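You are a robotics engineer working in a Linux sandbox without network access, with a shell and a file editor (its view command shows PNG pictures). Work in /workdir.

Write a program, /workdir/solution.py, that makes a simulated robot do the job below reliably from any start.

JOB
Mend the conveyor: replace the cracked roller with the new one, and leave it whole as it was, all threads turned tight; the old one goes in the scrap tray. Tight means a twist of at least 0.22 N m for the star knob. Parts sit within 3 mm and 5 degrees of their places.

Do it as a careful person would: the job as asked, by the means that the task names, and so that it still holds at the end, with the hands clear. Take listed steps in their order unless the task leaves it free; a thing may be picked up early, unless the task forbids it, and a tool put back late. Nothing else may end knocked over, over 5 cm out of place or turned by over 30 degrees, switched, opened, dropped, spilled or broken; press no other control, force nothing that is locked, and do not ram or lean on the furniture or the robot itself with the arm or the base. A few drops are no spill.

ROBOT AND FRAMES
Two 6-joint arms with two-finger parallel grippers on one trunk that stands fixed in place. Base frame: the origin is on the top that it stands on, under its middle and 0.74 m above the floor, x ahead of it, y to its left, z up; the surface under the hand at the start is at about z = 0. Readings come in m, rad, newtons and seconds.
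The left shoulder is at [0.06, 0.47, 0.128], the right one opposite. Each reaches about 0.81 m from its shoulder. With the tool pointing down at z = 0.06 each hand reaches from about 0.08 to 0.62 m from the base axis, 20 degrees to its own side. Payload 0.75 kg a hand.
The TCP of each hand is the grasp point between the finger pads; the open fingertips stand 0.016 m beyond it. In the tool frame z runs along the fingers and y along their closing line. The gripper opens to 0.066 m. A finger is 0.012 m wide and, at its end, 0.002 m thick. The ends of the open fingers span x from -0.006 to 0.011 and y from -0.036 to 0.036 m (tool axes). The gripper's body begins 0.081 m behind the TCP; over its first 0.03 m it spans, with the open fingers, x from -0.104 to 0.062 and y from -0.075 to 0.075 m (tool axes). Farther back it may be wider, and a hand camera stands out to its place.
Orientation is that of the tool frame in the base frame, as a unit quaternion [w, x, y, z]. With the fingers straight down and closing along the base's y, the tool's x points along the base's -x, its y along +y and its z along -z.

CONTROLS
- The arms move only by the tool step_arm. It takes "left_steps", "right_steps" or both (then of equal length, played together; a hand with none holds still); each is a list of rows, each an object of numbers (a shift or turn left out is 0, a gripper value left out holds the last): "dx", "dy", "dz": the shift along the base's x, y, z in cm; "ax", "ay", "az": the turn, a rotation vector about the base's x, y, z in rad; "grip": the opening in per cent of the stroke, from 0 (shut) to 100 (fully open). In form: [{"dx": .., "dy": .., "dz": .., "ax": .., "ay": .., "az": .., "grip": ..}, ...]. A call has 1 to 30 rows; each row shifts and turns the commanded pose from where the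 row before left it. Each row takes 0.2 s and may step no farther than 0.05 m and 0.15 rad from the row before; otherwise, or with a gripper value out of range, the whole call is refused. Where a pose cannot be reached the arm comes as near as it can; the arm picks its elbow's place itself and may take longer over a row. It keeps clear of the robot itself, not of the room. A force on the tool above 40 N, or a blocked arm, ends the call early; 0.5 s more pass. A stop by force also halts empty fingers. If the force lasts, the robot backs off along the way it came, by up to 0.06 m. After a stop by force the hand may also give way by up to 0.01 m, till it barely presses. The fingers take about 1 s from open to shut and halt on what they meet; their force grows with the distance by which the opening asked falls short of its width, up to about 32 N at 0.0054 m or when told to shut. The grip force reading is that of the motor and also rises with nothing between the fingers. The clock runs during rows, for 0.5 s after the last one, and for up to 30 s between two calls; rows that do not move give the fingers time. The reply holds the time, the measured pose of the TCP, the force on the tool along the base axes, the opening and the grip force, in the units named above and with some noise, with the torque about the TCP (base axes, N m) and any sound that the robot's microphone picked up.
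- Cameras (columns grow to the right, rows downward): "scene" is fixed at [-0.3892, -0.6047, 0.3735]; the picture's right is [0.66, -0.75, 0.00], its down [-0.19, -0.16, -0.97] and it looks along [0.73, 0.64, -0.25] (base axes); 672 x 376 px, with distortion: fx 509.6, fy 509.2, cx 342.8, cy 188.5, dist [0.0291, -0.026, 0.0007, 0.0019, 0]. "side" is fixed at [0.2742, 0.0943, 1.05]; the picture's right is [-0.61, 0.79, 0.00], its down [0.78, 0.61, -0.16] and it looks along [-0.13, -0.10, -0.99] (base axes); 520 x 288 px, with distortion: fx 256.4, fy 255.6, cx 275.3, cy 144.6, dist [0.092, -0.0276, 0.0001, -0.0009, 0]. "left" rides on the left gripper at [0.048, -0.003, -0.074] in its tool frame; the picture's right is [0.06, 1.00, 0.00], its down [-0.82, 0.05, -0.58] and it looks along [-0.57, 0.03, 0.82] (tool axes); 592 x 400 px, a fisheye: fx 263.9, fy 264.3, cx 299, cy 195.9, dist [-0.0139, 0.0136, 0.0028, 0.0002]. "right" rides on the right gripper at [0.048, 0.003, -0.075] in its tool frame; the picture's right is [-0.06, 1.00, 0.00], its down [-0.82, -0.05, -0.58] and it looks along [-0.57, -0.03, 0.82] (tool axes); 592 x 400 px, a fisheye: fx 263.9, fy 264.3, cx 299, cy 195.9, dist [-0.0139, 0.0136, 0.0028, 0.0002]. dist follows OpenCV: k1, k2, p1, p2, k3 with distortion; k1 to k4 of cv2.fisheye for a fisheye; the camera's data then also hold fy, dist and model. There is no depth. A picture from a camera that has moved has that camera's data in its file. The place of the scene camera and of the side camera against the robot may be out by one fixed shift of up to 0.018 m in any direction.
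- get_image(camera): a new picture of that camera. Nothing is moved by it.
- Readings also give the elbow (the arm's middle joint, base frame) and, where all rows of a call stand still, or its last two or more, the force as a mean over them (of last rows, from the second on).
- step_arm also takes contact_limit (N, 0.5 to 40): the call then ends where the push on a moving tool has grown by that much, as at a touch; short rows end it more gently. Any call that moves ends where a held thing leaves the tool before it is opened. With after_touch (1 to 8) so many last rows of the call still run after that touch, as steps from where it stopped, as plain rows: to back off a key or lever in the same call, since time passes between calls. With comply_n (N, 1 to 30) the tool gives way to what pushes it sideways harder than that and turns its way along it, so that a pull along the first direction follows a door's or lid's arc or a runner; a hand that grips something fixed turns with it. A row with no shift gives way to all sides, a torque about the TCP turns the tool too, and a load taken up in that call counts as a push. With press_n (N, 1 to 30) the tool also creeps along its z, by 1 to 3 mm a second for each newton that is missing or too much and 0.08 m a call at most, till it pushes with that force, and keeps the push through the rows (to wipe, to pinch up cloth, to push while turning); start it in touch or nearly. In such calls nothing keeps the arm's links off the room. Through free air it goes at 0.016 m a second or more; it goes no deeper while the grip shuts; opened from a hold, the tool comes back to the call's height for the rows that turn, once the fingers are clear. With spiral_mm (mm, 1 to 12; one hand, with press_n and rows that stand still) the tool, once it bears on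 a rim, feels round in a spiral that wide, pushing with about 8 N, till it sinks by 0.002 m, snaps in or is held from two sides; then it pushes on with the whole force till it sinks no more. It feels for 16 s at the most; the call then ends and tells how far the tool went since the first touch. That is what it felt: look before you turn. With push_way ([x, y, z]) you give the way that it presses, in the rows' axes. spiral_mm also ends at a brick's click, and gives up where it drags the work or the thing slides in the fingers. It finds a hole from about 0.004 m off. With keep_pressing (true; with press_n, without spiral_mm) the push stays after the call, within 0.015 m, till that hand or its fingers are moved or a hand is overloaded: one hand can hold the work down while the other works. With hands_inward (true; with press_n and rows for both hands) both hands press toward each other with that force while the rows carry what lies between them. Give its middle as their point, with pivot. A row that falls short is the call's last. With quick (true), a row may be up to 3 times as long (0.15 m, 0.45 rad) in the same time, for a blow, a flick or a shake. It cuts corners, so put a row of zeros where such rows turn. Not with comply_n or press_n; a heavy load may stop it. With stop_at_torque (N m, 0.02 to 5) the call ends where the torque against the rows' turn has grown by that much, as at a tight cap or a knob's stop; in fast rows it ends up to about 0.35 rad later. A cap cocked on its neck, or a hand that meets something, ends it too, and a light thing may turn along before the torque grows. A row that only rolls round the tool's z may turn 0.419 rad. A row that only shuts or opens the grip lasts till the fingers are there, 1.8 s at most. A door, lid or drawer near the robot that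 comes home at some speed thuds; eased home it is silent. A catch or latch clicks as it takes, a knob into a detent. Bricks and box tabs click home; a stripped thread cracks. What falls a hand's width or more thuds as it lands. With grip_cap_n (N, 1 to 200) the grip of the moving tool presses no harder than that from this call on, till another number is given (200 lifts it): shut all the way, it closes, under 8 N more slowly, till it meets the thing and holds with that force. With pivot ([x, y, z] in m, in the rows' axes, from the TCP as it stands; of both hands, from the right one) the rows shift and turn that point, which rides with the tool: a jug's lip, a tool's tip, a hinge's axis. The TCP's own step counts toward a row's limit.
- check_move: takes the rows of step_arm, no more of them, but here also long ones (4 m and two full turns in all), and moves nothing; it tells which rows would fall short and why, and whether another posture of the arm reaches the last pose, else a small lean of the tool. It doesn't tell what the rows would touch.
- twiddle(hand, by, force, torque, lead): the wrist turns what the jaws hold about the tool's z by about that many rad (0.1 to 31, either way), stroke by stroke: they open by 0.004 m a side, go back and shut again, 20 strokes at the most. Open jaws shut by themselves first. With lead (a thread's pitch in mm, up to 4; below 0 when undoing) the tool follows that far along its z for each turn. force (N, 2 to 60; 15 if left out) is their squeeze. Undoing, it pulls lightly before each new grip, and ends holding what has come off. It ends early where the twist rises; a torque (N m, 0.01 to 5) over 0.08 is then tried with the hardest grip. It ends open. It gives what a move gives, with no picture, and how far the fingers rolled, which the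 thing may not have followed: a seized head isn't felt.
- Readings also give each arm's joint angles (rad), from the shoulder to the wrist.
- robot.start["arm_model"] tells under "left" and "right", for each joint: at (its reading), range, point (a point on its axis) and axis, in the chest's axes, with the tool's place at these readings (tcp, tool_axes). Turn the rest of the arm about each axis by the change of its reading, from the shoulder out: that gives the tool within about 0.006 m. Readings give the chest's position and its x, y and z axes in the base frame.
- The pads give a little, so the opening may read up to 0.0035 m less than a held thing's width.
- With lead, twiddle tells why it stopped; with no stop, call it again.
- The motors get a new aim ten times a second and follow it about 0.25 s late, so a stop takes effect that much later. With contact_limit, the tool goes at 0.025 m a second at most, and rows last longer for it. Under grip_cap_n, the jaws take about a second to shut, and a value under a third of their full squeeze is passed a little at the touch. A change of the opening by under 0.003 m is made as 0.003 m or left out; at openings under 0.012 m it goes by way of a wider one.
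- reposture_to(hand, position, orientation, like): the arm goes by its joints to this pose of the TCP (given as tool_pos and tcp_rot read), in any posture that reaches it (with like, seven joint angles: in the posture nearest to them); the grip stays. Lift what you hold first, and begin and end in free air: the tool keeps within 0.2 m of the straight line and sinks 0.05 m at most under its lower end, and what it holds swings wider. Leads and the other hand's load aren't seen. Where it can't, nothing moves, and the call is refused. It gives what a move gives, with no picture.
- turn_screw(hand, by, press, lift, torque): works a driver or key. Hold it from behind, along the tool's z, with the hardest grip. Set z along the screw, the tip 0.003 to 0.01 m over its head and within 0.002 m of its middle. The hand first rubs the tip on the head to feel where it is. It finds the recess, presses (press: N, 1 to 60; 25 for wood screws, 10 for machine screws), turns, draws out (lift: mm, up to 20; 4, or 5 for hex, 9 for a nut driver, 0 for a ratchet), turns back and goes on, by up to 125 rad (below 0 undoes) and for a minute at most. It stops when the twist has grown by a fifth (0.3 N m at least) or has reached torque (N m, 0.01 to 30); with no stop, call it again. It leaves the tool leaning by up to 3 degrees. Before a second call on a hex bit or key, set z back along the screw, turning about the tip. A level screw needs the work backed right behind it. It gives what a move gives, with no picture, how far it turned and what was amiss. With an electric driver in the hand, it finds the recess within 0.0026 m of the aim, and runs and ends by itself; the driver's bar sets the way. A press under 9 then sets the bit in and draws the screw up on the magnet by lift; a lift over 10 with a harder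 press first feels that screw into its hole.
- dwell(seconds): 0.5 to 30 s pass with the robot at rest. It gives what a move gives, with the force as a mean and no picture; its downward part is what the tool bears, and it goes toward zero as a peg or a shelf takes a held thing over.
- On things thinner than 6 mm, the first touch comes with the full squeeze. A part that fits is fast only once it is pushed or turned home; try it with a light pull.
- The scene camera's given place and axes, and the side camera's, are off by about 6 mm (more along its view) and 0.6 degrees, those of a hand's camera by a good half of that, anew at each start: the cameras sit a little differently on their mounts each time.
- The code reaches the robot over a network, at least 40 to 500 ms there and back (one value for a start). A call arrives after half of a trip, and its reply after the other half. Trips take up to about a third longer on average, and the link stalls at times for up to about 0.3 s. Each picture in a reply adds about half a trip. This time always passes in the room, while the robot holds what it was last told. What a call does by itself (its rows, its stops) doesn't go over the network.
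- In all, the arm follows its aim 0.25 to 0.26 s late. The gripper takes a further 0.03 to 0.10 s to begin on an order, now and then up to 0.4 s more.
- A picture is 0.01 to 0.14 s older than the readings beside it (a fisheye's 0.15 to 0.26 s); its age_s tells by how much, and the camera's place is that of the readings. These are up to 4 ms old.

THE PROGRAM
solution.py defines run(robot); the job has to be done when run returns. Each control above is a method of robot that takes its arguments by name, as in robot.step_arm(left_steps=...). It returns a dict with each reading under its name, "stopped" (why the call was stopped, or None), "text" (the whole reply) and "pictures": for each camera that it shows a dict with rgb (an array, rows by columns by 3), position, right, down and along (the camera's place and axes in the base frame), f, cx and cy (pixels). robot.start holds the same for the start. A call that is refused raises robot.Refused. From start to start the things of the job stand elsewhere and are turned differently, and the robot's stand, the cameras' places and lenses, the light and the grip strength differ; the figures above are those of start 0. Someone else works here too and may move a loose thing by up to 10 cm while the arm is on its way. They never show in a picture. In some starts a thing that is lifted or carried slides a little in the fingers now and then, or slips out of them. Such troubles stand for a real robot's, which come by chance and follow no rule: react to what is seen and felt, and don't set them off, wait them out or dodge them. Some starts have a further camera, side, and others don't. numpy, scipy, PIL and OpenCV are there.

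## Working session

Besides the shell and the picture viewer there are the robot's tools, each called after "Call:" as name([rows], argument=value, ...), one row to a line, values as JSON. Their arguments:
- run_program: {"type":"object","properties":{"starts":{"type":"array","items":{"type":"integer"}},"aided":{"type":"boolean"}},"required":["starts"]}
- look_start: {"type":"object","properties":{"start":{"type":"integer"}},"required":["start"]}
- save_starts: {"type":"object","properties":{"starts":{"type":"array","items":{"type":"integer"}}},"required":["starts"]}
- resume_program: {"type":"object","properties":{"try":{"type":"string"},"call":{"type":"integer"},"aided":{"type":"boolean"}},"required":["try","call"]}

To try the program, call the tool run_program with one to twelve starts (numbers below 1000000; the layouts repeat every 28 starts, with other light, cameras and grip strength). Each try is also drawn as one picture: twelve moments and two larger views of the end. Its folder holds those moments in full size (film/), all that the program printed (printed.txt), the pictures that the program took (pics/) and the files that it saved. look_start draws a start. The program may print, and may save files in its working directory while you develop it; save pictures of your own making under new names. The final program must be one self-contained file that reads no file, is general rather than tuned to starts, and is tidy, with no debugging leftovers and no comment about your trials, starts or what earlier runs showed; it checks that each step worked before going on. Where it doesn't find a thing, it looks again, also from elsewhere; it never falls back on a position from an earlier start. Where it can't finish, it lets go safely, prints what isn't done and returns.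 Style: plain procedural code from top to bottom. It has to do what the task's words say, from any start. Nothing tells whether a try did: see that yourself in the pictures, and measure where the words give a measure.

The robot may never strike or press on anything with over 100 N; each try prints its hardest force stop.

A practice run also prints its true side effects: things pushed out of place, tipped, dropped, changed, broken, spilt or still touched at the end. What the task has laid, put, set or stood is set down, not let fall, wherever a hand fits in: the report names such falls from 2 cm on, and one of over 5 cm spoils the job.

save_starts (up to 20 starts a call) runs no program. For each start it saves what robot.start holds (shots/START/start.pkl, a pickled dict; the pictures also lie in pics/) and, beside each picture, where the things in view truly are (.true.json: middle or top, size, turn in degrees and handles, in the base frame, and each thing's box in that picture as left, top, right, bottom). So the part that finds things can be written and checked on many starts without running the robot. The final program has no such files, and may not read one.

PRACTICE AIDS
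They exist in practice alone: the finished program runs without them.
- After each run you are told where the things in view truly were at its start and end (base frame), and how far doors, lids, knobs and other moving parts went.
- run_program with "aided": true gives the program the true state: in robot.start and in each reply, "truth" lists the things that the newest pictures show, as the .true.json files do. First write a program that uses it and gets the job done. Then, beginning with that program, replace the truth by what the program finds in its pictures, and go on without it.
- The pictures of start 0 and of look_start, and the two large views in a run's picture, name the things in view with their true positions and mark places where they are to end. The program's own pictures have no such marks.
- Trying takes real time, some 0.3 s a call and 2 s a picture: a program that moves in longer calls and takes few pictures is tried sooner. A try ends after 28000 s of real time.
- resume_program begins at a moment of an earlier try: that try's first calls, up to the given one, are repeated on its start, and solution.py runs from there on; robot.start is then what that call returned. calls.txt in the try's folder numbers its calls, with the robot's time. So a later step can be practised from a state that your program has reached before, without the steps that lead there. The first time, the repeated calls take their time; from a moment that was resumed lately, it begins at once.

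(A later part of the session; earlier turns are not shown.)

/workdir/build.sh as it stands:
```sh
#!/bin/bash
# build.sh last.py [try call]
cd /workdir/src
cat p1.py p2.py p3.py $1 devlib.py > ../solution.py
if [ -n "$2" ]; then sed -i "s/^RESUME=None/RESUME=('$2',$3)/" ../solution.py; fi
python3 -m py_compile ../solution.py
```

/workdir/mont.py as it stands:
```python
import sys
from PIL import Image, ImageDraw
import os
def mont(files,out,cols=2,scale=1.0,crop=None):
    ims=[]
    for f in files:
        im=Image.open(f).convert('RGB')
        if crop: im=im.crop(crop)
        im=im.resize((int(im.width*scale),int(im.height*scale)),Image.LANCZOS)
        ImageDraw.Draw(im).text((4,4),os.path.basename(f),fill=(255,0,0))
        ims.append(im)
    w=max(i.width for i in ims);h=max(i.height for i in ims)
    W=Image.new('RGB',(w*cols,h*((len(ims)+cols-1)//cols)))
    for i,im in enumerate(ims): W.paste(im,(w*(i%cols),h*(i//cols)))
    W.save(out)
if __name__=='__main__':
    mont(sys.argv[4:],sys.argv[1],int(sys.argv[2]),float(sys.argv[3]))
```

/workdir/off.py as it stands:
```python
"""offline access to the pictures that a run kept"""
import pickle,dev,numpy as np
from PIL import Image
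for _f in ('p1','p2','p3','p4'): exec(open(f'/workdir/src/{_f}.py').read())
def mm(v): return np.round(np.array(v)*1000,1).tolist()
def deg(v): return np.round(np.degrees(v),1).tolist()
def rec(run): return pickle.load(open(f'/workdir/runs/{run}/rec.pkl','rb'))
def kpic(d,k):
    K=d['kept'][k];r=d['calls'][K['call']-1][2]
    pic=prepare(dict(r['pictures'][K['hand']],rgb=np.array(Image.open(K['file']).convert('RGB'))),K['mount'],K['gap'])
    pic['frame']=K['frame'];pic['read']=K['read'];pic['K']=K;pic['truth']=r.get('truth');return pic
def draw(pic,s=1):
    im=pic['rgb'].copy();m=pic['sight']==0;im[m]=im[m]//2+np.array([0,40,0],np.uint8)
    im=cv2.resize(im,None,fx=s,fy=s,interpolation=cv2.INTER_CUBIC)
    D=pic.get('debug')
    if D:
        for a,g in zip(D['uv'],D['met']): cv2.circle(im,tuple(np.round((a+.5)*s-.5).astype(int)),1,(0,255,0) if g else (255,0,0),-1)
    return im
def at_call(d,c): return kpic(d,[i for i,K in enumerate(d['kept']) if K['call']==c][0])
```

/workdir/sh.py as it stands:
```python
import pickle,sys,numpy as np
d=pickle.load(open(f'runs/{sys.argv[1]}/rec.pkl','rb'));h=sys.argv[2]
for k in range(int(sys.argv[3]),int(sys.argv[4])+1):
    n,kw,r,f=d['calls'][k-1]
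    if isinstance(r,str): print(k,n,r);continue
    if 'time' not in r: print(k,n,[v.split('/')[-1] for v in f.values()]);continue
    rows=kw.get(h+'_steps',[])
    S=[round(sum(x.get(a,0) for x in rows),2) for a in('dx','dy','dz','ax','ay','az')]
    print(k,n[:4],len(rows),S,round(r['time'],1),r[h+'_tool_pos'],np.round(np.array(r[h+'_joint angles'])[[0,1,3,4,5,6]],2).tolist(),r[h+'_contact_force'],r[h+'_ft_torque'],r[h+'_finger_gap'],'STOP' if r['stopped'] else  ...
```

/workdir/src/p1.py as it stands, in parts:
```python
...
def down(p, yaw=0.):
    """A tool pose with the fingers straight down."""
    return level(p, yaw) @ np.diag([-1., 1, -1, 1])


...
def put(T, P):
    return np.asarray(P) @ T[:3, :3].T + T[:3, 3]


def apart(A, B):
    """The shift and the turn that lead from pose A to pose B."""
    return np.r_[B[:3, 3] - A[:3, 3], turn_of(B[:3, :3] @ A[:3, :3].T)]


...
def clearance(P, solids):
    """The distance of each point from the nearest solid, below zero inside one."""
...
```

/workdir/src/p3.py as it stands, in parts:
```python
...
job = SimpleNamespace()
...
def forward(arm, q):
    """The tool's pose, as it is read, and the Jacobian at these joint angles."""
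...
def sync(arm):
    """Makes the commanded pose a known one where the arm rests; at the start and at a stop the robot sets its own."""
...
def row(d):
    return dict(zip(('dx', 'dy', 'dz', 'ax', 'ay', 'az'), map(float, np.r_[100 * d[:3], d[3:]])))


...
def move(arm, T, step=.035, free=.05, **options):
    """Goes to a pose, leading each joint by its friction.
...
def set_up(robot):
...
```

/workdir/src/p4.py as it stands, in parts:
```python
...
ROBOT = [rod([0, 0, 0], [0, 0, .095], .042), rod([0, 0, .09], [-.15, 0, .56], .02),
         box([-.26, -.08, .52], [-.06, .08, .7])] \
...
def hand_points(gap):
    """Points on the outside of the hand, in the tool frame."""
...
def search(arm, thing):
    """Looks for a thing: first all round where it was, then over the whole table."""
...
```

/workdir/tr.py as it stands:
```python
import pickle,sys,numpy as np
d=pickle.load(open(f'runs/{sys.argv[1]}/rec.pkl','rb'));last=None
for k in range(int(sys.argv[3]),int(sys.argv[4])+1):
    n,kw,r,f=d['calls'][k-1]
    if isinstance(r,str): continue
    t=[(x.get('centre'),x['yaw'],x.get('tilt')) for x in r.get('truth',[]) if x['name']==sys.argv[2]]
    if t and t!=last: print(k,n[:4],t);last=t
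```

View /workdir/v/m.png

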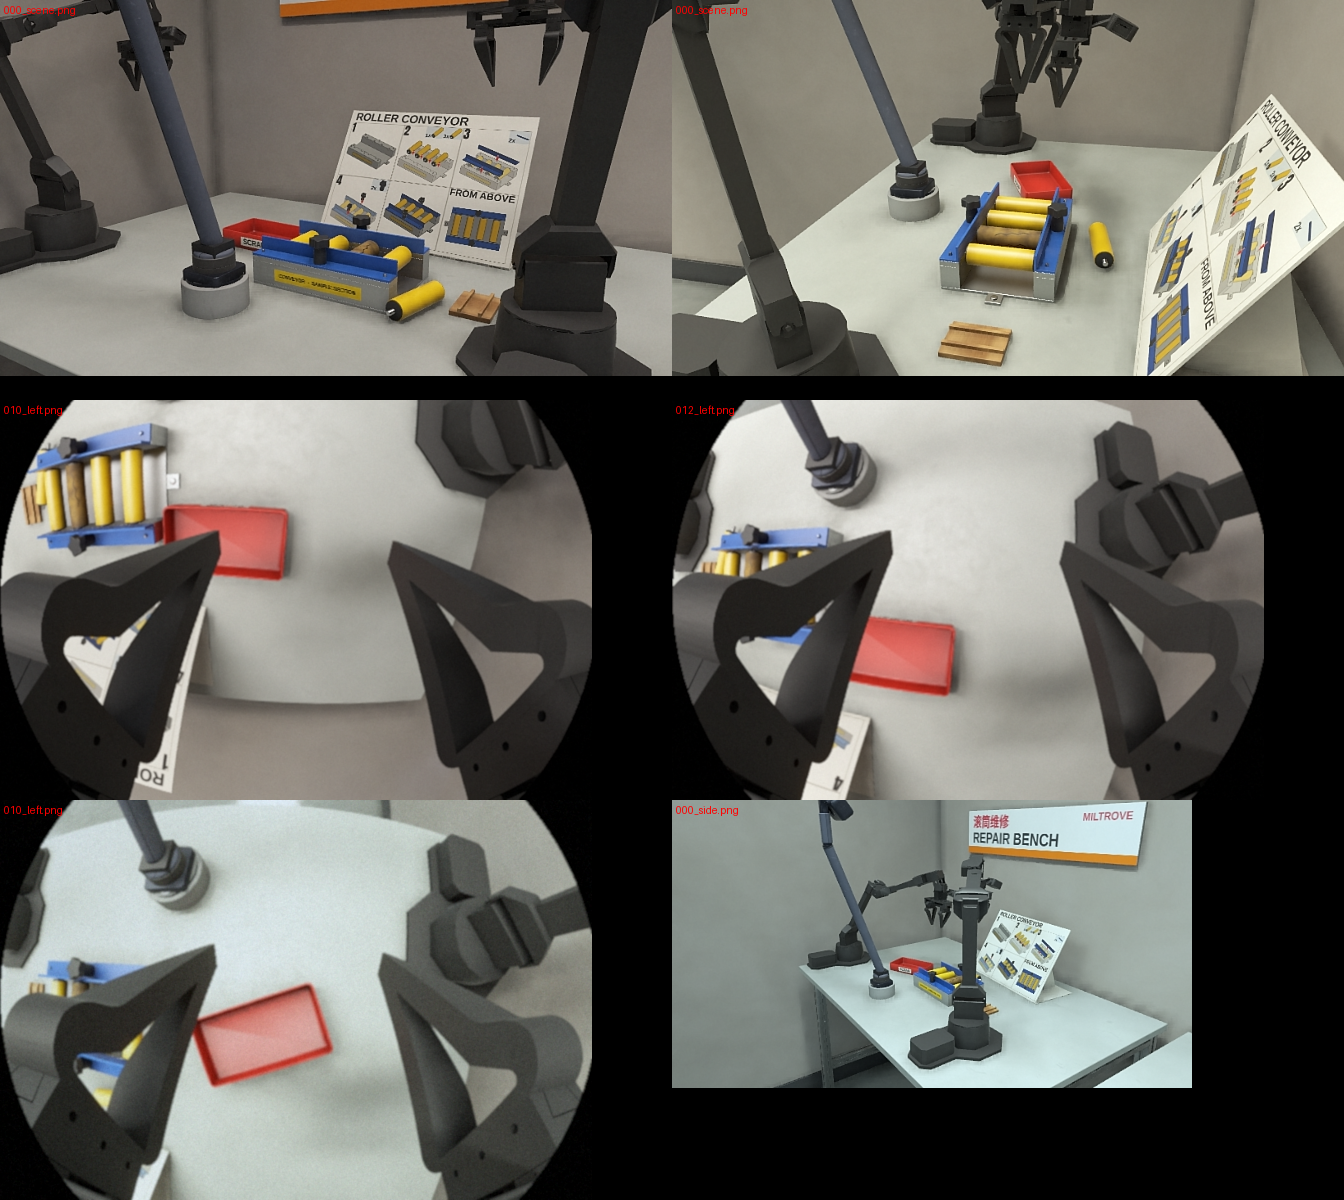

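```bash
cd /workdir; for s in 79 60 59; do echo == $s; grep -E " place |PLACE|laid|spot (new|cradle)" runs/023_start$s/o.txt | cut -c1-110 | head -18; done; grep -B12 "PLACE TAKEN 0" runs/023_start59/o.txt | cut -c1-150; python3 mont.py v/m.png 3 1 $(python3 - <<'EOF'
import pickle
for run,cs in (('023_start79',(151,158)),('023_start60',(165,169,177))):
    d=pickle.load(open(f'runs/{run}/rec.pkl','rb'))
    for K in d['kept']:
        if K['call'] in cs: print(K['file'])
print(pickle.load(open(f'runs/023_start79/rec.pkl','rb'))['kept'][5]['file'])
EOF
)
```

```text
== 79
19 20.7 spot cradle 0.86 0.69 [177.0, -244.5, -0.2] -0.6
19 20.7 spot new roller 0.95 0.88 [-5.6, -194.0, 6.6] 157.9
19 20.7 place near guide [-92.0, -136.0] -90.8 room 28.8
19 20.7 place far guide [244.0, -292.0] 89.2 room 24.0
19 20.7 place near knob [36.0, -132.0] -0.8 room 28.0
19 20.7 place far knob [96.0, -212.0] -0.8 room 28.0
69 127.1 laid near knob 0.5
130 236.2 laid far knob -0.3
151 268.0 PLACE TAKEN 30
151 268.0 place near guide [-104.0, -132.0] -90.8 room 28.0
157 280.9 laid near guide 154.8
158 285.3 PLACE TAKEN 23
== 60
19 26.0 spot cradle 0.9 0.73 [183.1, -251.7, 2.6] 0.2
19 26.0 spot new roller 0.93 1.0 [55.3, -192.3, 12.6] 48.4
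19 26.0 place near guide [-20.0, -192.0] -89.3 room 28.0
19 26.0 place far guide [-104.0, -132.0] 90.7 room 28.0
19 26.0 place near knob [32.0, -132.0] 0.7 room 28.0
19 26.0 place far knob [260.0, -216.0] 0.7 room 26.4
68 147.1 laid near knob 1.1
121 261.3 laid far knob 2.3
146 302.4 laid near guide -0.5
165 335.7 PLACE TAKEN 72
165 335.7 place far guide [-124.0, -120.0] 90.7 room 23.2
169 344.9 PLACE TAKEN 93
169 344.9 place far guide [-128.0, -112.0] 90.7 room 20.0
176 364.1 laid far guide 331.0
177 366.2 PLACE TAKEN 13
177 366.2 place far guide [252.0, -396.0] 90.7 room 24.0
185 385.7 laid far guide 6.7
214 434.4 laid cracked roller 1.3
== 59
21 26.6 spot cradle 0.57 0.89 [179.8, -311.9, 7.1] 1.2
21 26.6 spot new roller 0.87 0.59 [46.7, -268.9, 25.6] 20.8
21 26.6 place near guide [-44.0, -180.0] -89.1 room 28.0
21 26.6 place far guide [-120.0, -116.0] 90.9 room 20.0
21 26.6 place near knob [40.0, -128.0] 0.9 room 28.8
21 26.6 place far knob [40.0, -180.0] 0.9 room 28.0
73 145.5 laid near knob 0.6
127 255.1 laid far knob -0.1
156 299.6 laid near guide -3.8
174 331.6 laid far guide 151.9
175 336.7 PLACE TAKEN 0
175 336.7 place far guide [248.0, -344.0] 90.9 room 20.0
184 352.3 laid far guide -2.2
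216 401.9 laid cracked roller 1.1
159 304.0 travel right room 23.6 [[-46.2, -165.2, 76.7], [228.4, -62.4, 124.0]]
161 306.8 locate right 409 0.9 [-6.2, -1.5, -0.9] [-0.1, -2.7, 7.6] at [57.5, 11.9, 122.2] roll -0.3
161 306.8 choose 0 of 2 room -0.2 stretch 472.8 lean [0.0, 0.0]
163 309.9   settle [-0.2, -1.0, 0.2] [-0.3, 0.1, -0.3] 2
165 313.8   settle [-0.4, -0.7, -0.2] [-0.1, 0.1, -0.1] 1
166 315.0 grasped far guide 3.2 33.0
167 316.7 choose 0 of 1 room 34.2 stretch 414.6 lean [0.1, 0.1]
168 317.7 travel right room -12.1 [[227.5, -62.1, 120.0], [-119.7, -103.3, 120.0]]
172 326.0 held far guide 93 0.98 [0.0, 0.4, 1.0] [0.4, -0.7, 6.3] is [12.8, 0.9, 30.2]
172 326.0 choose 0 of 1 room 34.3 stretch 417.1 lean [-0.2, -0.6]
174 331.6   lower 86.3 [104.8, 13.2, 151.9] [ 1.2  1.1 -4.2]
174 331.6 laid far guide 151.9
175 336.7 PLACE TAKEN 0
```

View /workdir/v/m.png

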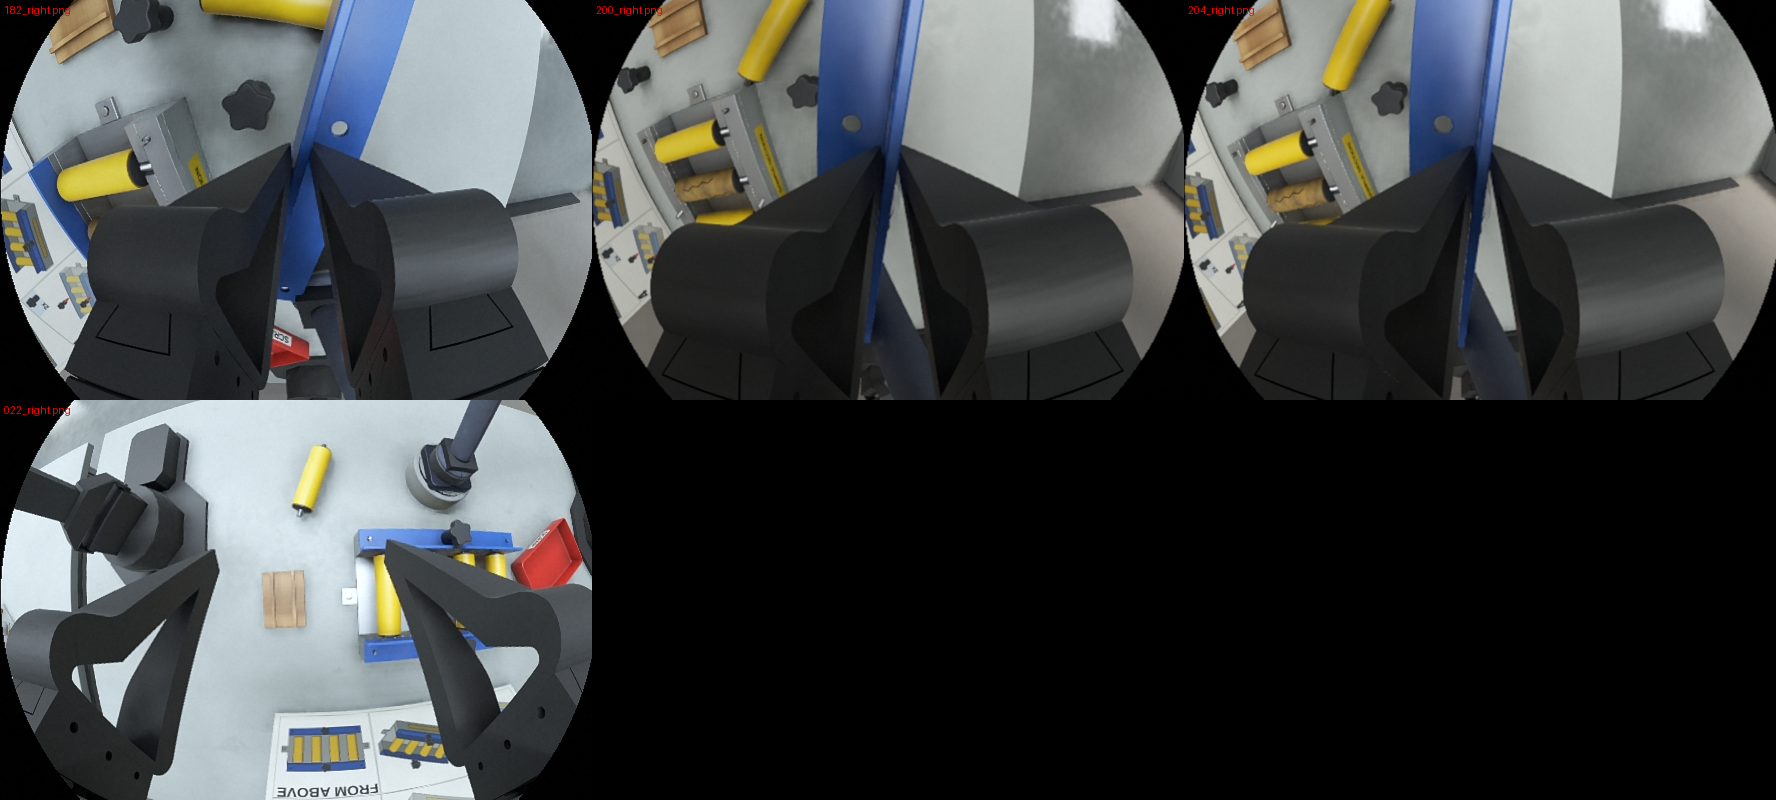

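```bash
cd /workdir; cat > src/x3.py <<'EOF'

def run(robot):
    set_up(robot)
    arm=job.arms['right']
    sync(arm);move(arm,down([.15,-.3,.2]));sync(arm)
    import time
    out=[]
    for z in (.04,.13):
      for yaw in np.radians([0,45,90,135,-45,-90,-135]):
        for x in np.arange(-.16,.17,.04):
            way=[forward(arm,arm.aim)[0],down([x,-.28,.2],yaw/2),down([x,-.28,z],yaw)]+[down([x,y,z],yaw) for y in np.arange(-.26,.005,.01)]
            t=time.time()
            r=robot.check_move(right_steps=[row(apart(a,b)) for a,b in zip(way,way[1:])])
            out.append((z,yaw,x,r['text']))
            if len(out)<3: print(round(time.time()-t,2),r.keys(),r['text'][:1500])
    _pk.dump(out,open('probe.pkl','wb'))
EOF
./build.sh x3.py
```

```text
(no output)
```

Call:
run_program(starts=[0], aided=true)

```text
start 0: the program ran to its end; ended at 11 s after 129 calls; force stops 0; side effects: none; picture: runs/024_start0/film.png
truly, at the start (base frame, m): yellow roller middle [0.23, 0.07, 0.046], turned -90.0 degrees; yellow roller middle [0.23, 0.01, 0.046], turned -90.0 degrees; new roller middle [0.205, -0.339, 0.016], turned -60.0 degrees; yellow roller middle [0.23, -0.11, 0.046], turned -90.0 degrees; side guide middle [0.3, -0.02, 0.063], turned -90.0 degrees; side guide middle [0.16, -0.02, 0.063], turned 90.0 degrees; star knob middle [0.302, -0.021, 0.075], turned -90.0 degrees; star knob middle [0.158, -0.021, 0.075], turned -90.0 degrees; cracked roller middle [0.23, -0.05, 0.046], turned -90.0 degrees; scrap top [0.36, 0.293, 0.004], turned -60.0 degrees; scrap tray middle [0.36, 0.293, 0.018], turned -60.0 degrees; leaflet middle [0.523, -0.06, 0.133], turned -90.0 degrees
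truly, at the end (base frame, m): yellow roller middle [0.23, 0.07, 0.046], turned -90.0 degrees; yellow roller middle [0.23, 0.01, 0.046], turned -90.0 degrees; new roller middle [0.205, -0.339, 0.016], turned -60.0 degrees; yellow roller middle [0.23, -0.11, 0.046], turned -90.0 degrees; side guide middle [0.3, -0.02, 0.063], turned -90.0 degrees; side guide middle [0.16, -0.02, 0.063], turned 90.0 degrees; star knob middle [0.302, -0.021, 0.075], turned -90.0 degrees; star knob middle [0.158, -0.021, 0.075], turned -90.0 degrees; cracked roller middle [0.23, -0.05, 0.046], turned -90.0 degrees; scrap top [0.36, 0.293, 0.004], turned -60.0 degrees; scrap tray middle [0.36, 0.293, 0.018], turned -60.0 degrees; leaflet middle [0.523, -0.06, 0.133], turned -90.0 degrees
0.23 dict_keys(['stopped', 'text', 'every row is in reach', 'truth', 'pictures']) every row is in reach
0.34 dict_keys(['stopped', 'text', 'right hand would fall short', 'truth', 'pictures']) right hand would fall short: row 25, 26, 27, 28, 29 (row 25: the arm would meet the robot's body; short by 0.004 m and 0.0 rad; no clear posture reaches the last pose from here; it does with the tool turned by [0.524, 0.0, 0.0] rad about the base axes)
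real 63 cpu 1 pics 0
```

```bash
cd /workdir; python3 - <<'EOF'
import pickle,re,numpy as np
o=pickle.load(open('runs/024_start0/probe.pkl','rb'))
T={}
why=set()
for z,yaw,x,t in o:
    m=re.search(r'short: row ([\d, ]+) \(row \d+: ([^;]*);',t)
    if m:
        rows=[int(a) for a in m.group(1).split(',')];why.add(m.group(2))
        rr=[r for r in rows if r>=3]
        v='%5d'%(-260+10*(rr[0]-3)) if rr else ' none'
        v+= '*' if rows[0]<3 else ' '
    else: v='   ok '
    T.setdefault((z,round(np.degrees(yaw))),[]).append(v)
print(' '*10,''.join('%5d '%x for x in range(-160,170,40)))
for k,v in T.items(): print('%4.2f %5d'%k,''.join(v))
print(why)
EOF
```

```text
            -160  -120   -80   -40     0    40    80   120   160 
0.04     0    ok   -40   -30   -90   -90   -80    ok    ok    ok 
0.04    45    ok   -80  -100   -80   -80   -80   -50    ok    ok 
0.04    90    ok    ok   -40  -130  -130   -60   -40    ok    ok 
0.04   135    ok    ok   -60   -80   -80  -100   -80    ok    ok 
0.04   -45  -260* none*  -60   -80   -80   -60   -10    ok    ok 
0.04   -90  -260* -260* -260* -260* -260* -260*  -70    ok    ok 
0.04  -135  -260* -260* -260* -260* -260* -260* -260* -260* -260*
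0.13     0   -40   -40   -80   -90   -70   -10    ok    ok    ok 
0.13    45   -70  -110   -90   -60   -80   -50    ok    ok    ok 
0.13    90    ok   -40  -120  -130   -40   -40    ok    ok    ok 
0.13   135    ok   -50   -80   -70  -100   -90    ok    ok    ok 
0.13   -45  -260*  -50*  -80   -70   -60    ok    ok    ok    ok 
0.13   -90  -260* -260* -260* -260* -260* -260* -120    ok    ok 
0.13  -135  -260* -260* -260* -260* -260* -260* -260* -260* -260*
{"the arm would meet the robot's body", 'joint 6 at its end (1 is at the shoulder)'}
```

```bash
cd /workdir; cat > t20.py <<'EOF'
exec(open('off.py').read())
import re
o=pickle.load(open('runs/024_start0/probe.pkl','rb'));T={}
P=hand_points(.066)
for z,yaw,x,t in o:
    m=re.search(r'short: row ([\d, ]+) \(row \d+: ([^;]*);',t)
    f=lambda y:[clearance(put(down([x,y,z],yaw),P),[s]).min() for s in ROBOT[:2]]
    if m:
        rows=[int(a) for a in m.group(1).split(',')]
        if rows[0]<3: v='      -  '
        else: c=f(-.26+.01*(rows[0]-3)+.005);v='%4d,%3d '%tuple(np.round(np.array(c)*1000))
    else: v='  ok%4d '%(1000*min(min(f(y)) for y in np.arange(-.26,.005,.01)))
    T.setdefault((z,round(np.degrees(yaw))),[]).append(v)
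print(' '*10,''.join('%8d '%x for x in range(-160,170,40)))
for k,v in T.items(): print('%4.2f %5d'%k,''.join(v))
EOF
python3 t20.py
```

```text
               -160     -120      -80      -40        0       40       80      120      160 
0.04     0   ok   1   45,-13   20,-17  -10,-13   -6, -9  -18,  1   ok   1   ok  20   ok  56 
0.04    45   ok  12   45, -7   45,-19   21, -8  -13,  3  -16,-12  -10, -5   ok  14   ok  48 
0.04    90   ok  42   ok   4  -14,-17   45, -1   45, -1   -7,  7  -14, -4   ok  17   ok  43 
0.04   135   ok  39   ok   1   -2, -2  -16,-12  -13,-15   28,-19   45,  0   ok  19   ok  50 
0.04   -45       -        -    -3, -4  -16,-15  -15,  5   15,-11  -11, 10   ok  17   ok  55 
0.04   -90       -        -        -        -        -        -    -2, 20   ok  17   ok  43 
0.04  -135       -        -        -        -        -        -        -        -        -  
0.13     0  115,-13   76,-12   47, -7   27, -2   18,-13   18, -7   ok  28   ok  66   ok 104 
0.13    45  116, -9  116, -9   77,-11   31, -4   21,-14   18,-12   ok  19   ok  49   ok  84 
0.13    90   ok  15   51,-12   79,-11   81,  0   19, -5   18, -8   ok  16   ok  46   ok  83 
0.13   135   ok  12   53,-12   37,-14   18,-14   34,-18   46, -6   ok   8   ok  46   ok  84 
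0.13   -45       -        -    37,-17   18,-13   18,-18   ok   0   ok  20   ok  51   ok  86 
0.13   -90       -        -        -        -        -        -    74, 76   ok  46   ok  83 
0.13  -135       -        -        -        -        -        -        -        -        -  
```

```bash
cd /workdir; sed -n '/===== put_in near guide/,/===== put_on/p' runs/023_start59/o.txt | cut -c1-150 | grep -v "choose\|travel" | head -50; python3 tr.py 023_start59 'side guide' 318 362 | cut -c1-120
```

```text
289 499.5 ===== put_in near guide
293 511.6 look near guide 0.93 [-1.2, -5.3, -7.3] [-0.6, 0.9, 0.3] False
297 516.1 look near guide 0.9 [0.0, 1.8, -1.2] [-0.4, 0.3, -0.4] False
300 520.3   settle [-0.2, -1.4, 0.4] [-0.1, 0.1, 0.1] 2
304 525.8   settle [0.4, -0.8, -0.2] [-0.2, -0.1, 0.2] 2
305 527.2 grasped near guide 3.2 32.8
313 546.6 locate right 188 0.92 [-5.9, -3.9, 0.1] [-0.2, -3.1, 7.8] at [-56.0, -12.7, 109.7] roll 3.0
313 546.6 held near guide 175 0.87 [2.5, -1.3, -2.1] [1.9, 2.6, 0.5] is [13.6, -0.9, 27.1]
316 550.5   settle [-0.8, -1.6, 0.1] [-0.2, -0.2, -4.6] 2
317 550.5 locate right 214 0.97 [-7.3, -4.1, -0.7] [0.2, -3.4, 8.0] at [-57.5, -11.1, 101.8] roll 3.0
317 550.5 held near guide 74 0.83 [-0.2, -0.4, -1.0] [1.1, -1.7, 0.1] is [13.5, -1.3, 26.1]
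322 556.8   settle [0.5, 1.0, 0.7] [0.5, 0.0, -5.0] 4
323 558.1   lower 16.3 [-0.5, -0.7, 15.3] [0.5 0.7 0. ]
324 559.2   lower 12.3 [-0.3, -0.3, 13.0] [-0.5 -0.5  0.6]
325 560.3   lower 8.3 [-0.1, 0.2, 7.5] [0.4 0.5 0.1]
326 561.5   lower 4.3 [-0.4, 0.0, 3.6] [-0.6 -1.   1. ]
327 562.6   lower 0.3 [-0.3, 0.2, 3.3] [-0.9 -1.8  8.2]
327 562.6 home near guide 3.3 [-1.5, -0.0, 3.2]
328 579.5 STOP  [ 5.5 -0.8  5.7] -0.08
330 582.0   lower -1.7 [0.3, 0.5, 2.2] [-0.2 -3.2  9.2]
331 583.1   lower -5.7 [0.2, 0.5, 2.0] [-0.2 -3.9 17.7]
331 583.1 home FELT near guide 2.0 [-2.8, -0.8, 2.1]
335 588.3 locate right 291 0.93 [-7.3, -4.3, 0.2] [0.2, -3.7, 7.8] at [-62.1, -12.2, 129.5] roll 3.0
335 588.3 check near guide 0.84 [-3.8, -1.3, -2.9] [0.0, -0.6, 3.9]
335 588.3 TROUBLE the near guide does not sit right
335 588.3 ===== put_in near guide
341 600.8 locate right 361 0.9 [-9.6, -3.2, -0.5] [0.5, -4.0, 7.6] at [-63.4, 14.2, 123.4] roll -0.1
343 603.8   settle [0.4, 0.6, -0.1] [0.3, -0.2, 0.1] 2
347 609.6   settle [-0.2, 0.5, -4.8] [-0.4, 0.1, -0.2] 2
348 610.9 grasped near guide 3.2 33.2
353 617.4 locate right 208 0.95 [-7.9, -2.9, -1.5] [0.3, -3.9, 7.4] at [-54.5, 10.9, 122.6] roll -0.1
353 617.4 held near guide 76 0.87 [-3.8, 1.3, -5.9] [-4.8, 1.3, 0.1] is [7.9, 1.6, 27.8]
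354 619.4   settle [1.3, -0.2, 0.8] [-0.3, -0.2, -0.2] 1
355 619.4 locate right 177 0.85 [-8.0, -2.1, -0.2] [-0.1, -3.9, 7.8] at [-59.2, 8.1, 103.5] roll -0.0
355 619.4 held near guide 80 0.92 [-0.0, 0.0, -0.2] [-0.0, -0.2, -0.1] is [7.9, 1.6, 27.7]
358 623.7   settle [-0.0, -0.2, 0.0] [-0.1, -0.0, 0.1] 3
359 625.4   lower 17.0 [0.2, 0.1, 7.8] [0.  0.3 6.2]
360 627.1   lower 13.0 [0.3, 0.8, 10.3] [ 0.2  4.4 -1.7]
361 628.2   lower 9.0 [0.2, 1.6, 8.7] [ 0.6  4.4 -1.7]
362 630.2   lower 5.0 [-1.5, 1.4, -1.5] [-0.1  3.3  4.4]
363 632.0   lower 1.0 [-1.4, 1.0, 0.3] [ 0.8 10.6 -2.8]
364 633.9   lower -3.0 [-0.8, 1.7, -7.3] [-1.1 -0.1 10.6]
364 633.9 home near guide -7.3 [-0.9, 1.6, -7.3]
368 638.7 locate right 304 0.89 [-8.1, -1.8, 0.4] [-0.1, -3.7, 7.6] at [-56.9, 9.8, 118.1] roll -0.0
368 638.7 check near guide 0.98 [-1.7, 0.3, -0.9] [-0.3, -0.2, -0.3]
368 638.7 ===== put_on far knob
318 step [([0.25, -0.07, 0.063], -90.0, 0), ([0.11, -0.067, 0.088], 95.0, 4)]
319 step [([0.25, -0.07, 0.063], -90.0, 0), ([0.11, -0.067, 0.09], 95.0, 4)]
320 step [([0.25, -0.07, 0.063], -90.0, 0), ([0.111, -0.068, 0.09], 95.0, 4)]
321 step [([0.25, -0.07, 0.063], -90.0, 0), ([0.111, -0.069, 0.09], 95.0, 4)]
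322 step [([0.25, -0.07, 0.063], -90.0, 0), ([0.11, -0.07, 0.089], 95.0, 4)]
323 step [([0.25, -0.07, 0.063], -90.0, 0), ([0.11, -0.07, 0.084], 95.0, 4)]
324 step [([0.25, -0.07, 0.063], -90.0, 0), ([0.11, -0.069, 0.082], 95.0, 4)]
325 step [([0.25, -0.07, 0.063], -90.0, 0), ([0.11, -0.069, 0.076], 96.0, 4)]
326 step [([0.25, -0.07, 0.063], -90.0, 0), ([0.11, -0.069, 0.073], 96.0, 2)]
328 step [([0.25, -0.07, 0.063], -90.0, 0), ([0.109, -0.069, 0.072], 93.0, 3)]
329 repo [([0.25, -0.07, 0.063], -90.0, 0), ([0.109, -0.07, 0.072], 93.0, 3)]
330 step [([0.25, -0.07, 0.063], -90.0, 0), ([0.109, -0.069, 0.072], 94.0, 2)]
332 step [([0.25, -0.07, 0.063], -90.0, 0), ([0.108, -0.07, 0.071], 94.0, 5)]
348 step [([0.25, -0.07, 0.063], -90.0, 0), ([0.11, -0.069, 0.072], 93.0, 1)]
349 step [([0.25, -0.07, 0.063], -90.0, 0), ([0.111, -0.069, 0.09], 93.0, 1)]
350 repo [([0.25, -0.07, 0.063], -90.0, 0), ([0.111, -0.068, 0.09], 93.0, 1)]
351 step [([0.25, -0.07, 0.063], -90.0, 0), ([0.11, -0.069, 0.111], 93.0, 1)]
352 step [([0.25, -0.07, 0.063], -90.0, 0), ([0.114, -0.069, 0.117], 90.0, 1)]
354 step [([0.25, -0.07, 0.063], -90.0, 0), ([0.11, -0.072, 0.096], 91.0, 4)]
356 step [([0.25, -0.07, 0.063], -90.0, 0), ([0.11, -0.073, 0.082], 90.0, 4)]
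357 step [([0.25, -0.07, 0.063], -90.0, 0), ([0.111, -0.073, 0.091], 90.0, 4)]
358 step [([0.25, -0.07, 0.063], -90.0, 0), ([0.111, -0.072, 0.091], 90.0, 4)]
359 step [([0.25, -0.07, 0.063], -90.0, 0), ([0.111, -0.073, 0.078], 90.0, 4)]
360 step [([0.25, -0.07, 0.063], -90.0, 0), ([0.111, -0.072, 0.081], 90.0, 4)]
361 step [([0.25, -0.07, 0.063], -90.0, 0), ([0.111, -0.071, 0.079], 90.0, 4)]
362 step [([0.25, -0.07, 0.063], -90.0, 0), ([0.109, -0.071, 0.069], 90.0, 4)]
```

```bash
cd /workdir; cat > t21.py <<'EOF'
import pickle,glob,re,sys,numpy as np
for run in sorted(sum([glob.glob(f'runs/{a}*') for a in sys.argv[1:]],[])):
    d=pickle.load(open(run+'/rec.pkl','rb'));L=open(run+'/o.txt').read().split('\n');step='';dz=[];out=[]
    for i,l in enumerate(L):
        if '=====' in l: step=l;dz=[]
        m=re.search(r'look (\w+ \w+) ([\d.]+) (\[.*?\]) (\[.*?\]) (\w+)',l)
        if m: dz.append((eval(m.group(3))[2],m.group(5)[0]))
        m=re.search(r'^(\d+) .*held (\w+ guide) .* is (\[.*\])',l)
        if m and 'put_in' in step and 'locate' in L[i-1] and 'travel' not in L[i-2]:
            c=int(m.group(1));z=eval(re.search(r'at (\[.*?\])',L[i-1]).group(1))[2]
            t=max([x for x in d['calls'][c-1][2]['truth'] if x['name']=='side guide'],key=lambda x:x['centre'][2])
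            out.append(f"true {z-(t['centre'][2]*1000-13):.1f} meas {eval(m.group(3))[2]} y {eval(m.group(3))[1]} tilt {t['tilt']} {dz}")
    print(run[5:],' | '.join(out))
EOF
python3 t21.py 019 023
```

```text
019_start28 true 27.5 meas 28.3 y 0.1 tilt 0 [(-3.0, 'F'), (0.5, 'F')] | true 27.8 meas 28.2 y 0.0 tilt 0 [(-1.4, 'T'), (0.4, 'F')]
019_start35 true 26.8 meas 31.6 y 0.8 tilt 1 [(0.3, 'F'), (-2.2, 'F')] | true 27.8 meas 29.4 y 0.1 tilt 0 [(-1.7, 'T'), (0.1, 'F')]
019_start40 true 26.5 meas 27.2 y -0.2 tilt 1 [(-1.2, 'T'), (0.5, 'F')] | true 28.0 meas 28.9 y 0.2 tilt 0 [(-1.0, 'T'), (0.4, 'F')]
019_start41 true 31.9 meas 31.0 y 0.1 tilt 0 [(1.6, 'F'), (-0.3, 'F')] | true 28.5 meas 28.2 y 0.2 tilt 0 [(-1.2, 'T'), (0.3, 'F')] | true 27.7 meas 27.9 y 0.2 tilt 0 [(-1.2, 'T'), (0.3, 'F')]
023_start58 true 25.9 meas 29.4 y -1.3 tilt 2 [(0.4, 'F'), (-2.5, 'F')] | true 26.8 meas 28.0 y 0.2 tilt 1 [(-2.0, 'T'), (0.3, 'F')]
023_start59 true 30.3 meas 29.0 y -0.2 tilt 0 [(-0.9, 'F'), (1.4, 'F')] | true 20.8 meas 26.1 y -1.3 tilt 4 [(-7.3, 'F'), (-1.2, 'F')] | true 20.5 meas 27.7 y 1.6 tilt 4 []
023_start60 true 25.6 meas 25.8 y -0.0 tilt 1 [(-2.1, 'F'), (1.2, 'F')] | true 24.0 meas 27.5 y 0.6 tilt 1 [(-4.0, 'F'), (0.5, 'F')]
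023_start61 true 28.5 meas 28.4 y 0.0 tilt 2 [(-2.3, 'F'), (2.7, 'F')] | true 26.7 meas 27.3 y 0.3 tilt 1 [(-0.4, 'T'), (-0.0, 'F')]
023_start66 true 28.5 meas 29.0 y -0.4 tilt 1 [(0.3, 'T'), (-2.3, 'F')] | true 28.1 meas 28.3 y -0.0 tilt 0 [(-0.3, 'T'), (-0.3, 'F')]
023_start67 true 25.8 meas 26.8 y -0.1 tilt 0 [(-1.3, 'F'), (-1.2, 'F')] | true 27.2 meas 27.4 y 0.0 tilt 0 [(1.2, 'F'), (0.2, 'F')]
023_start72 
023_start77 true 27.1 meas 30.4 y -1.4 tilt 2 [(-0.4, 'F'), (-1.9, 'F')] | true 28.9 meas 28.9 y 0.1 tilt 0 [(-0.4, 'T'), (0.1, 'F')]
023_start79 
023_start80 true 33.1 meas 34.0 y 0.6 tilt 1 [(3.8, 'F'), (-1.5, 'F')] | true 27.7 meas 28.0 y -0.1 tilt 0 [(-0.9, 'T'), (0.5, 'F')]
023_start81 true 28.3 meas 28.4 y -0.1 tilt 0 [(-1.5, 'F'), (0.7, 'F')] | true 26.5 meas 27.7 y 0.3 tilt 1 [(-1.2, 'T'), (1.3, 'F')]
023_start82 true 27.2 meas 28.3 y 0.0 tilt 0 [(-0.3, 'F'), (0.9, 'F')] | true 25.3 meas 28.9 y -0.3 tilt 1 [(-0.8, 'T'), (0.4, 'F')]
```

```bash
cd /workdir; sed -n '/pull 11/,/===== take_off far knob/p' runs/023_start66/o.txt | cut -c1-130 | grep -v "choose\|settle\|lower" | head -22; python3 tr.py 023_start66 'star knob' 66 74 | cut -c1-120; python3 sh.py 023_start66 right 66 71 | cut -c1-150; echo; grep -A8 "grasped near guide" runs/023_start66/o.txt | sed -n '11,19p' | cut -c1-130; python3 tr.py 023_start66 'side guide' 332 342 | cut -c1-120;python3 sh.py 023_start66 right 333 337 | cut -c1-150
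```

```text
63 123.5 pull 11.0 11.1 [ 0.1  0.8 -2.7]
65 125.6 travel right room 28.8 [[208.5, -70.8, 150.0], [151.5, 0.9, 150.0]]
69 131.0 held near knob 44 0.94 [1.8, -0.2, -0.8] [0.4, -0.4, -59.2] is [1.6, 0.6, 44.7]
70 138.3 STOP stopped in row 28 (right hand): the held thing left the tool; the commanded pose is now the measured one [-1.5 -3.3 
72 140.8 TROUBLE the near knob has left the fingers
72 140.8 ===== take_off near knob
76 146.3 travel right room 43.7 [[151.7, 2.4, 109.6], [154.1, 0.6, 170.0]]
78 151.6 spot near knob 0.51 0 [168.0, 20.0, 0.0] 0.0
78 151.6 spot near knob 0.48 0.09 [274.2, -12.3, -2.7] 18.9
78 151.6 spot near knob 0.46 0.05 [275.8, -73.7, -3.3] 15.5
78 151.6 spot near knob 0.26 0 [168.0, -28.0, 0.0] 0.0
79 155.6 travel right room 83.1 [[151.8, 0.3, 170.0], [154.1, 0.6, 170.0]]
81 159.8 spot near knob 0.49 1.0 [150.0, 9.1, 5.2] 12.4
82 161.1 travel right room 61.6 [[154.3, 0.8, 177.3], [150.0, 9.1, 131.0]]
84 163.3 locate right 161 1.0 [-2.6, 2.0, -1.3] [0.7, -0.7, 0.6] at [-134.1, 81.3, 131.6] roll -1.6
84 163.3 look near knob 0.91 [-1.6, 1.0, 3.5] [0.0, 0.1, -0.6] True
86 165.6 travel right room 33.3 [[146.8, 9.4, 131.3], [148.4, 10.1, 94.5]]
88 166.9 look near knob 0.89 [-0.1, 0.2, -0.5] [0.2, 0.3, -0.2] False
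94 175.2 grasped near knob 30.1 30.5
96 177.7 travel right room 22.9 [[149.4, 13.3, 68.3], [151.6, 0.9, 100.3]]
98 178.9 held near knob 41 1.0 [-0.6, 0.5, 1.5] [-0.0, -0.8, -1.0] is [0.1, 1.2, 46.8]
104 188.5 laid near knob -0.9
66 step [([0.352, -0.071, 0.075], -90.0, 0), ([0.209, -0.07, 0.124], -13.0, 1)]
67 step [([0.352, -0.071, 0.075], -90.0, 0), ([0.15, 0.001, 0.123], -13.0, 1)]
68 step [([0.352, -0.071, 0.075], -90.0, 0), ([0.153, 0.003, 0.074], -13.0, 1)]
70 step [([0.352, -0.071, 0.075], -90.0, 0), ([0.146, 0.004, 0.023], -59.0, 17)]
71 repo [([0.352, -0.071, 0.075], -90.0, 0), ([0.146, 0.004, 0.023], -59.0, 18)]
72 step [([0.352, -0.071, 0.075], -90.0, 0), ([0.146, 0.005, 0.023], -59.0, 15)]
73 step [([0.352, -0.071, 0.075], -90.0, 0), ([0.147, 0.009, 0.022], -60.0, 7)]
74 step [([0.352, -0.071, 0.075], -90.0, 0), ([0.148, 0.011, 0.021], -60.0, 0)]
66 step 3 [0.02, 0.05, 2.94, 0.02, -0.01, 0.0] 128.0 [0.2091, -0.0733, 0.1497] [1.21, 0.25, 1.5, 0.01, 1.41, -2.8] [0.0, 0.8, -2.7] [0.05, -0.03, -0.0
67 step 5 [-5.87, 7.22, -1.04, -0.03, 0.01, -0.01] 129.6 [0.1506, -0.0023, 0.1497] [1.38, 0.44, 1.21, 0.01, 1.51, -2.62] [-2.0, -4.6, -0.6] [0.1, 0.02
68 step 4 [0.26, -0.21, -5.33, -0.01, 0.0, -0.01] 131.0 [0.1528, -0.0006, 0.1003] [1.37, 0.48, 1.32, 0.01, 1.36, -2.62] [0.4, 0.1, 1.8] [-0.1, 0.05, -
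69 get_image ['087_right.png']
70 step 28 [-0.33, 0.09, -3.92, -0.02, -0.03, -1.25] 138.3 [0.152, -0.0016, 0.0608] [1.38, 0.52, 1.39, 0.0, 1.26, -1.36] [-1.5, -3.3, -0.6] [0.09, 0.0
71 repo 0 [0, 0, 0, 0, 0, 0] 139.2 [0.1519, -0.002, 0.0613] [1.38, 0.52, 1.39, 0.0, 1.27, -1.36] [-0.8, -2.6, -1.4] [0.1, 0.02, -0.01] 0.0202  

333 524.1 grasped near guide 3.3 33.1
334 525.9 choose 0 of 1 room -0.1 stretch 467.7 lean [0.1, -0.0]
335 526.8 travel right room 20.2 [[164.4, -155.8, 105.0], [224.1, -59.5, 119.3]]
336 529.0 STOP stopped in row 4 (right hand): the held thing left the tool; the commanded pose is now the measured one [ 0.2  0.9 
337 529.8 TROUBLE the near guide has left the fingers
337 529.8 ===== put_in near guide
340 534.2 choose 4 of 9 room 107.1 stretch 401.2 lean [0.0, 0.0]
341 535.1 travel right room 89.0 [[161.5, -159.6, 160.5], [163.1, -168.0, 170.0]]
343 538.6 spot near guide 0.92 1.0 [167.4, -167.4, -0.0] -86.1
332 step [([0.35, -0.07, 0.063], -90.0, 0), ([0.15, -0.166, 0.013], 90.0, 0)]
334 step [([0.35, -0.07, 0.063], -90.0, 0), ([0.15, -0.166, 0.035], 90.0, 1)]
336 step [([0.35, -0.07, 0.063], -90.0, 0), ([0.154, -0.167, 0.013], 93.0, 0)]
333 step 1 [0, 0, 0, 0, 0, 0] 524.1 [0.1647, -0.1585, 0.0282] [1.24, 0.13, 2.12, 0.01, 0.9, -0.33] [0.3, 1.5, 6.2] [-0.18, 0.01, 0.0] 0.0033  
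334 step 6 [0.26, 0.46, 3.24, 0.04, -0.01, -0.0] 525.9 [0.1647, -0.1586, 0.0506] [1.24, 0.08, 2.1, 0.01, 0.97, -0.33] [0.7, 0.1, -4.3] [0.08, -0.01, -
335 repo 0 [0, 0, 0, 0, 0, 0] 526.8 [0.1648, -0.1585, 0.0508] [1.24, 0.08, 2.1, 0.01, 0.97, -0.33] [0.7, 2.0, -1.6] [-0.08, 0.01, -0.02] 0.0033  
336 step 4 [0.04, 0.09, 6.16, 0.02, -0.01, -0.0] 529.0 [0.1635, -0.1596, 0.1079] [1.24, -0.02, 2.01, 0.01, 1.16, -0.33] [0.2, 0.9, -2.3] [0.09, -0.01,
337 repo 0 [0, 0, 0, 0, 0, 0] 529.8 [0.1636, -0.1594, 0.108] [1.24, -0.02, 2.01, 0.01, 1.15, -0.33] [1.6, 4.3, -0.5] [-0.07, -0.01, 0.0] 0.0  
```

```bash
cd /workdir; sed -n '/===== put_on near/,$p' runs/023_start60/o.txt | grep -E "turned|STOP|pull|home|check|held" | cut -c1-130; python3 tr.py 023_start60 'star knob' 400 465 | awk '{print $1,$(NF-2),$(NF-1),$NF}' | tr '\n' ';'
```

```text
407 754.6 held near knob 42 0.93 [-0.2, 0.3, 2.1] [1.0, -0.5, 0.6] is [0.3, 0.4, 47.9]
409 757.1 held near knob 42 0.93 [-0.1, -0.1, 0.0] [0.1, -0.1, 0.7] is [0.2, 0.3, 47.9]
417 770.0 home near knob 2.4 [0.1, 0.3, 2.4]
418 773.8 turned 2.98 rise 5.7 [-1.5, 0.9, 54.9] gap 30.1 twist 0.05 lag 9.0 [-0.3 -6.6  7.7]
419 775.1 pull 5.0 -0.0 [ -0.5   4.  -22.8]
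424 786.9 turned 5.58 rise 4.8 [0.2, -0.6, 50.4] gap 30.7 twist 0.04 lag 11.0 [ 0.8  6.7 -0.8]
427 796.4 turned 5.59 rise 3.9 [-0.7, -0.5, 50.8] gap 30.6 twist 0.0 lag 14.0 [-0.1  3.5 -1.5]
432 808.5 turned 5.59 rise 3.1 [-0.4, -0.8, 49.1] gap 30.7 twist 0.1 lag 7.0 [ 0.   8.1 -0.6]
436 819.4 turned 5.58 rise 2.2 [-0.6, 1.8, 47.0] gap 29.8 twist 0.06 lag 18.0 [-1.2 -4.2 -0.1]
439 829.1 turned 5.59 rise 1.3 [-1.3, -0.0, 47.5] gap 30.7 twist 0.06 lag 14.0 [-0.1  1.1  0.7]
444 845.7 turned 5.6 rise 0.4 [0.5, -0.2, 46.6] gap 30.2 twist 0.05 lag 7.0 [ 0.7  5.4 -2.5]
448 858.3 STOP stopped in row 23 (right hand): the torque grew by the amount asked; the commanded pose is now the measured on [-0.
449 859.4 turned 3.21 rise -0.1 [0.5, -1.2, 45.7] gap 30.2 twist -0.01 lag 4.3 [-0.8 -1.3 -2.1]
450 860.4 turned 0.03 rise -0.1 [0.5, -1.2, 45.7] gap 30.2 twist 0.19 lag 26.3 [ 0.1 -1.5 -7. ]
451 861.4 turned 0.04 rise -0.1 [0.4, -1.2, 45.7] gap 30.2 twist 0.26 lag 33.3 [ 0.4 -2.3 -2. ]
452 862.4 turned 0.05 rise -0.1 [0.4, -1.3, 45.7] gap 30.2 twist 0.31 lag 32.3 [-0.1 -2.5 -0.3]
453 863.4 turned 0.04 rise -0.1 [0.4, -1.3, 45.7] gap 30.2 twist 0.35 lag 39.3 [ 0.4 -0.6  0.1]
454 864.4 turned 0.02 rise -0.1 [0.4, -1.3, 45.7] gap 30.2 twist 0.34 lag 36.3 [ 0.7 -1.8 -3.2]
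455 865.4 turned 0.04 rise -0.2 [0.4, -1.3, 45.7] gap 30.2 twist 0.42 lag 49.3 [ 0.4 -0.1 -2.4]
456 866.5 turned 0.01 rise -0.2 [0.4, -1.3, 45.7] gap 30.2 twist 0.42 lag 52.3 [0.7 1.9 1.1]
462 875.0 check near knob 0.74 [-0.5, -1.7, 2.5] [0.0, -0.1, 26.8]
400 0.021], -24.0, 0)];403 0.021], -24.0, 0)];404 0.041], -24.0, 0)];405 0.041], -24.0, 0)];406 0.113], 5.0, 2)];408 0.103], 5.0, 1)];410 0.097], 5.0, 2)];411 0.096], 5.0, 2)];412 0.099], 5.0, 1)];413 0.096], 6.0, 1)];414 0.089], 6.0, 2)];415 0.087], 5.0, 2)];416 0.085], 6.0, 1)];417 0.082], 6.0, 5)];418 0.081], -163.0, 0)];424 0.08], -123.0, 0)];426 0.08], -122.0, 0)];427 0.079], -82.0, 0)];432 0.078], -43.0, 0)];435 0.078], -42.0, 0)];436 0.077], -2.0, 0)];439 0.076], 38.0, 0)];443 0.076], 146.0, 0)];444 0.075], 78.0, 0)];447 0.075], 79.0, 0)];448 0.075], -105.0, 0)];450 0.075], -107.0, 0)];451 0.075], -109.0, 0)];452 0.075], -112.0, 0)];453 0.075], -114.0, 0)];454 0.075], -115.0, 0)];455 0.075], -117.0, 0)];456 0.075], -118.0, 0)];
```

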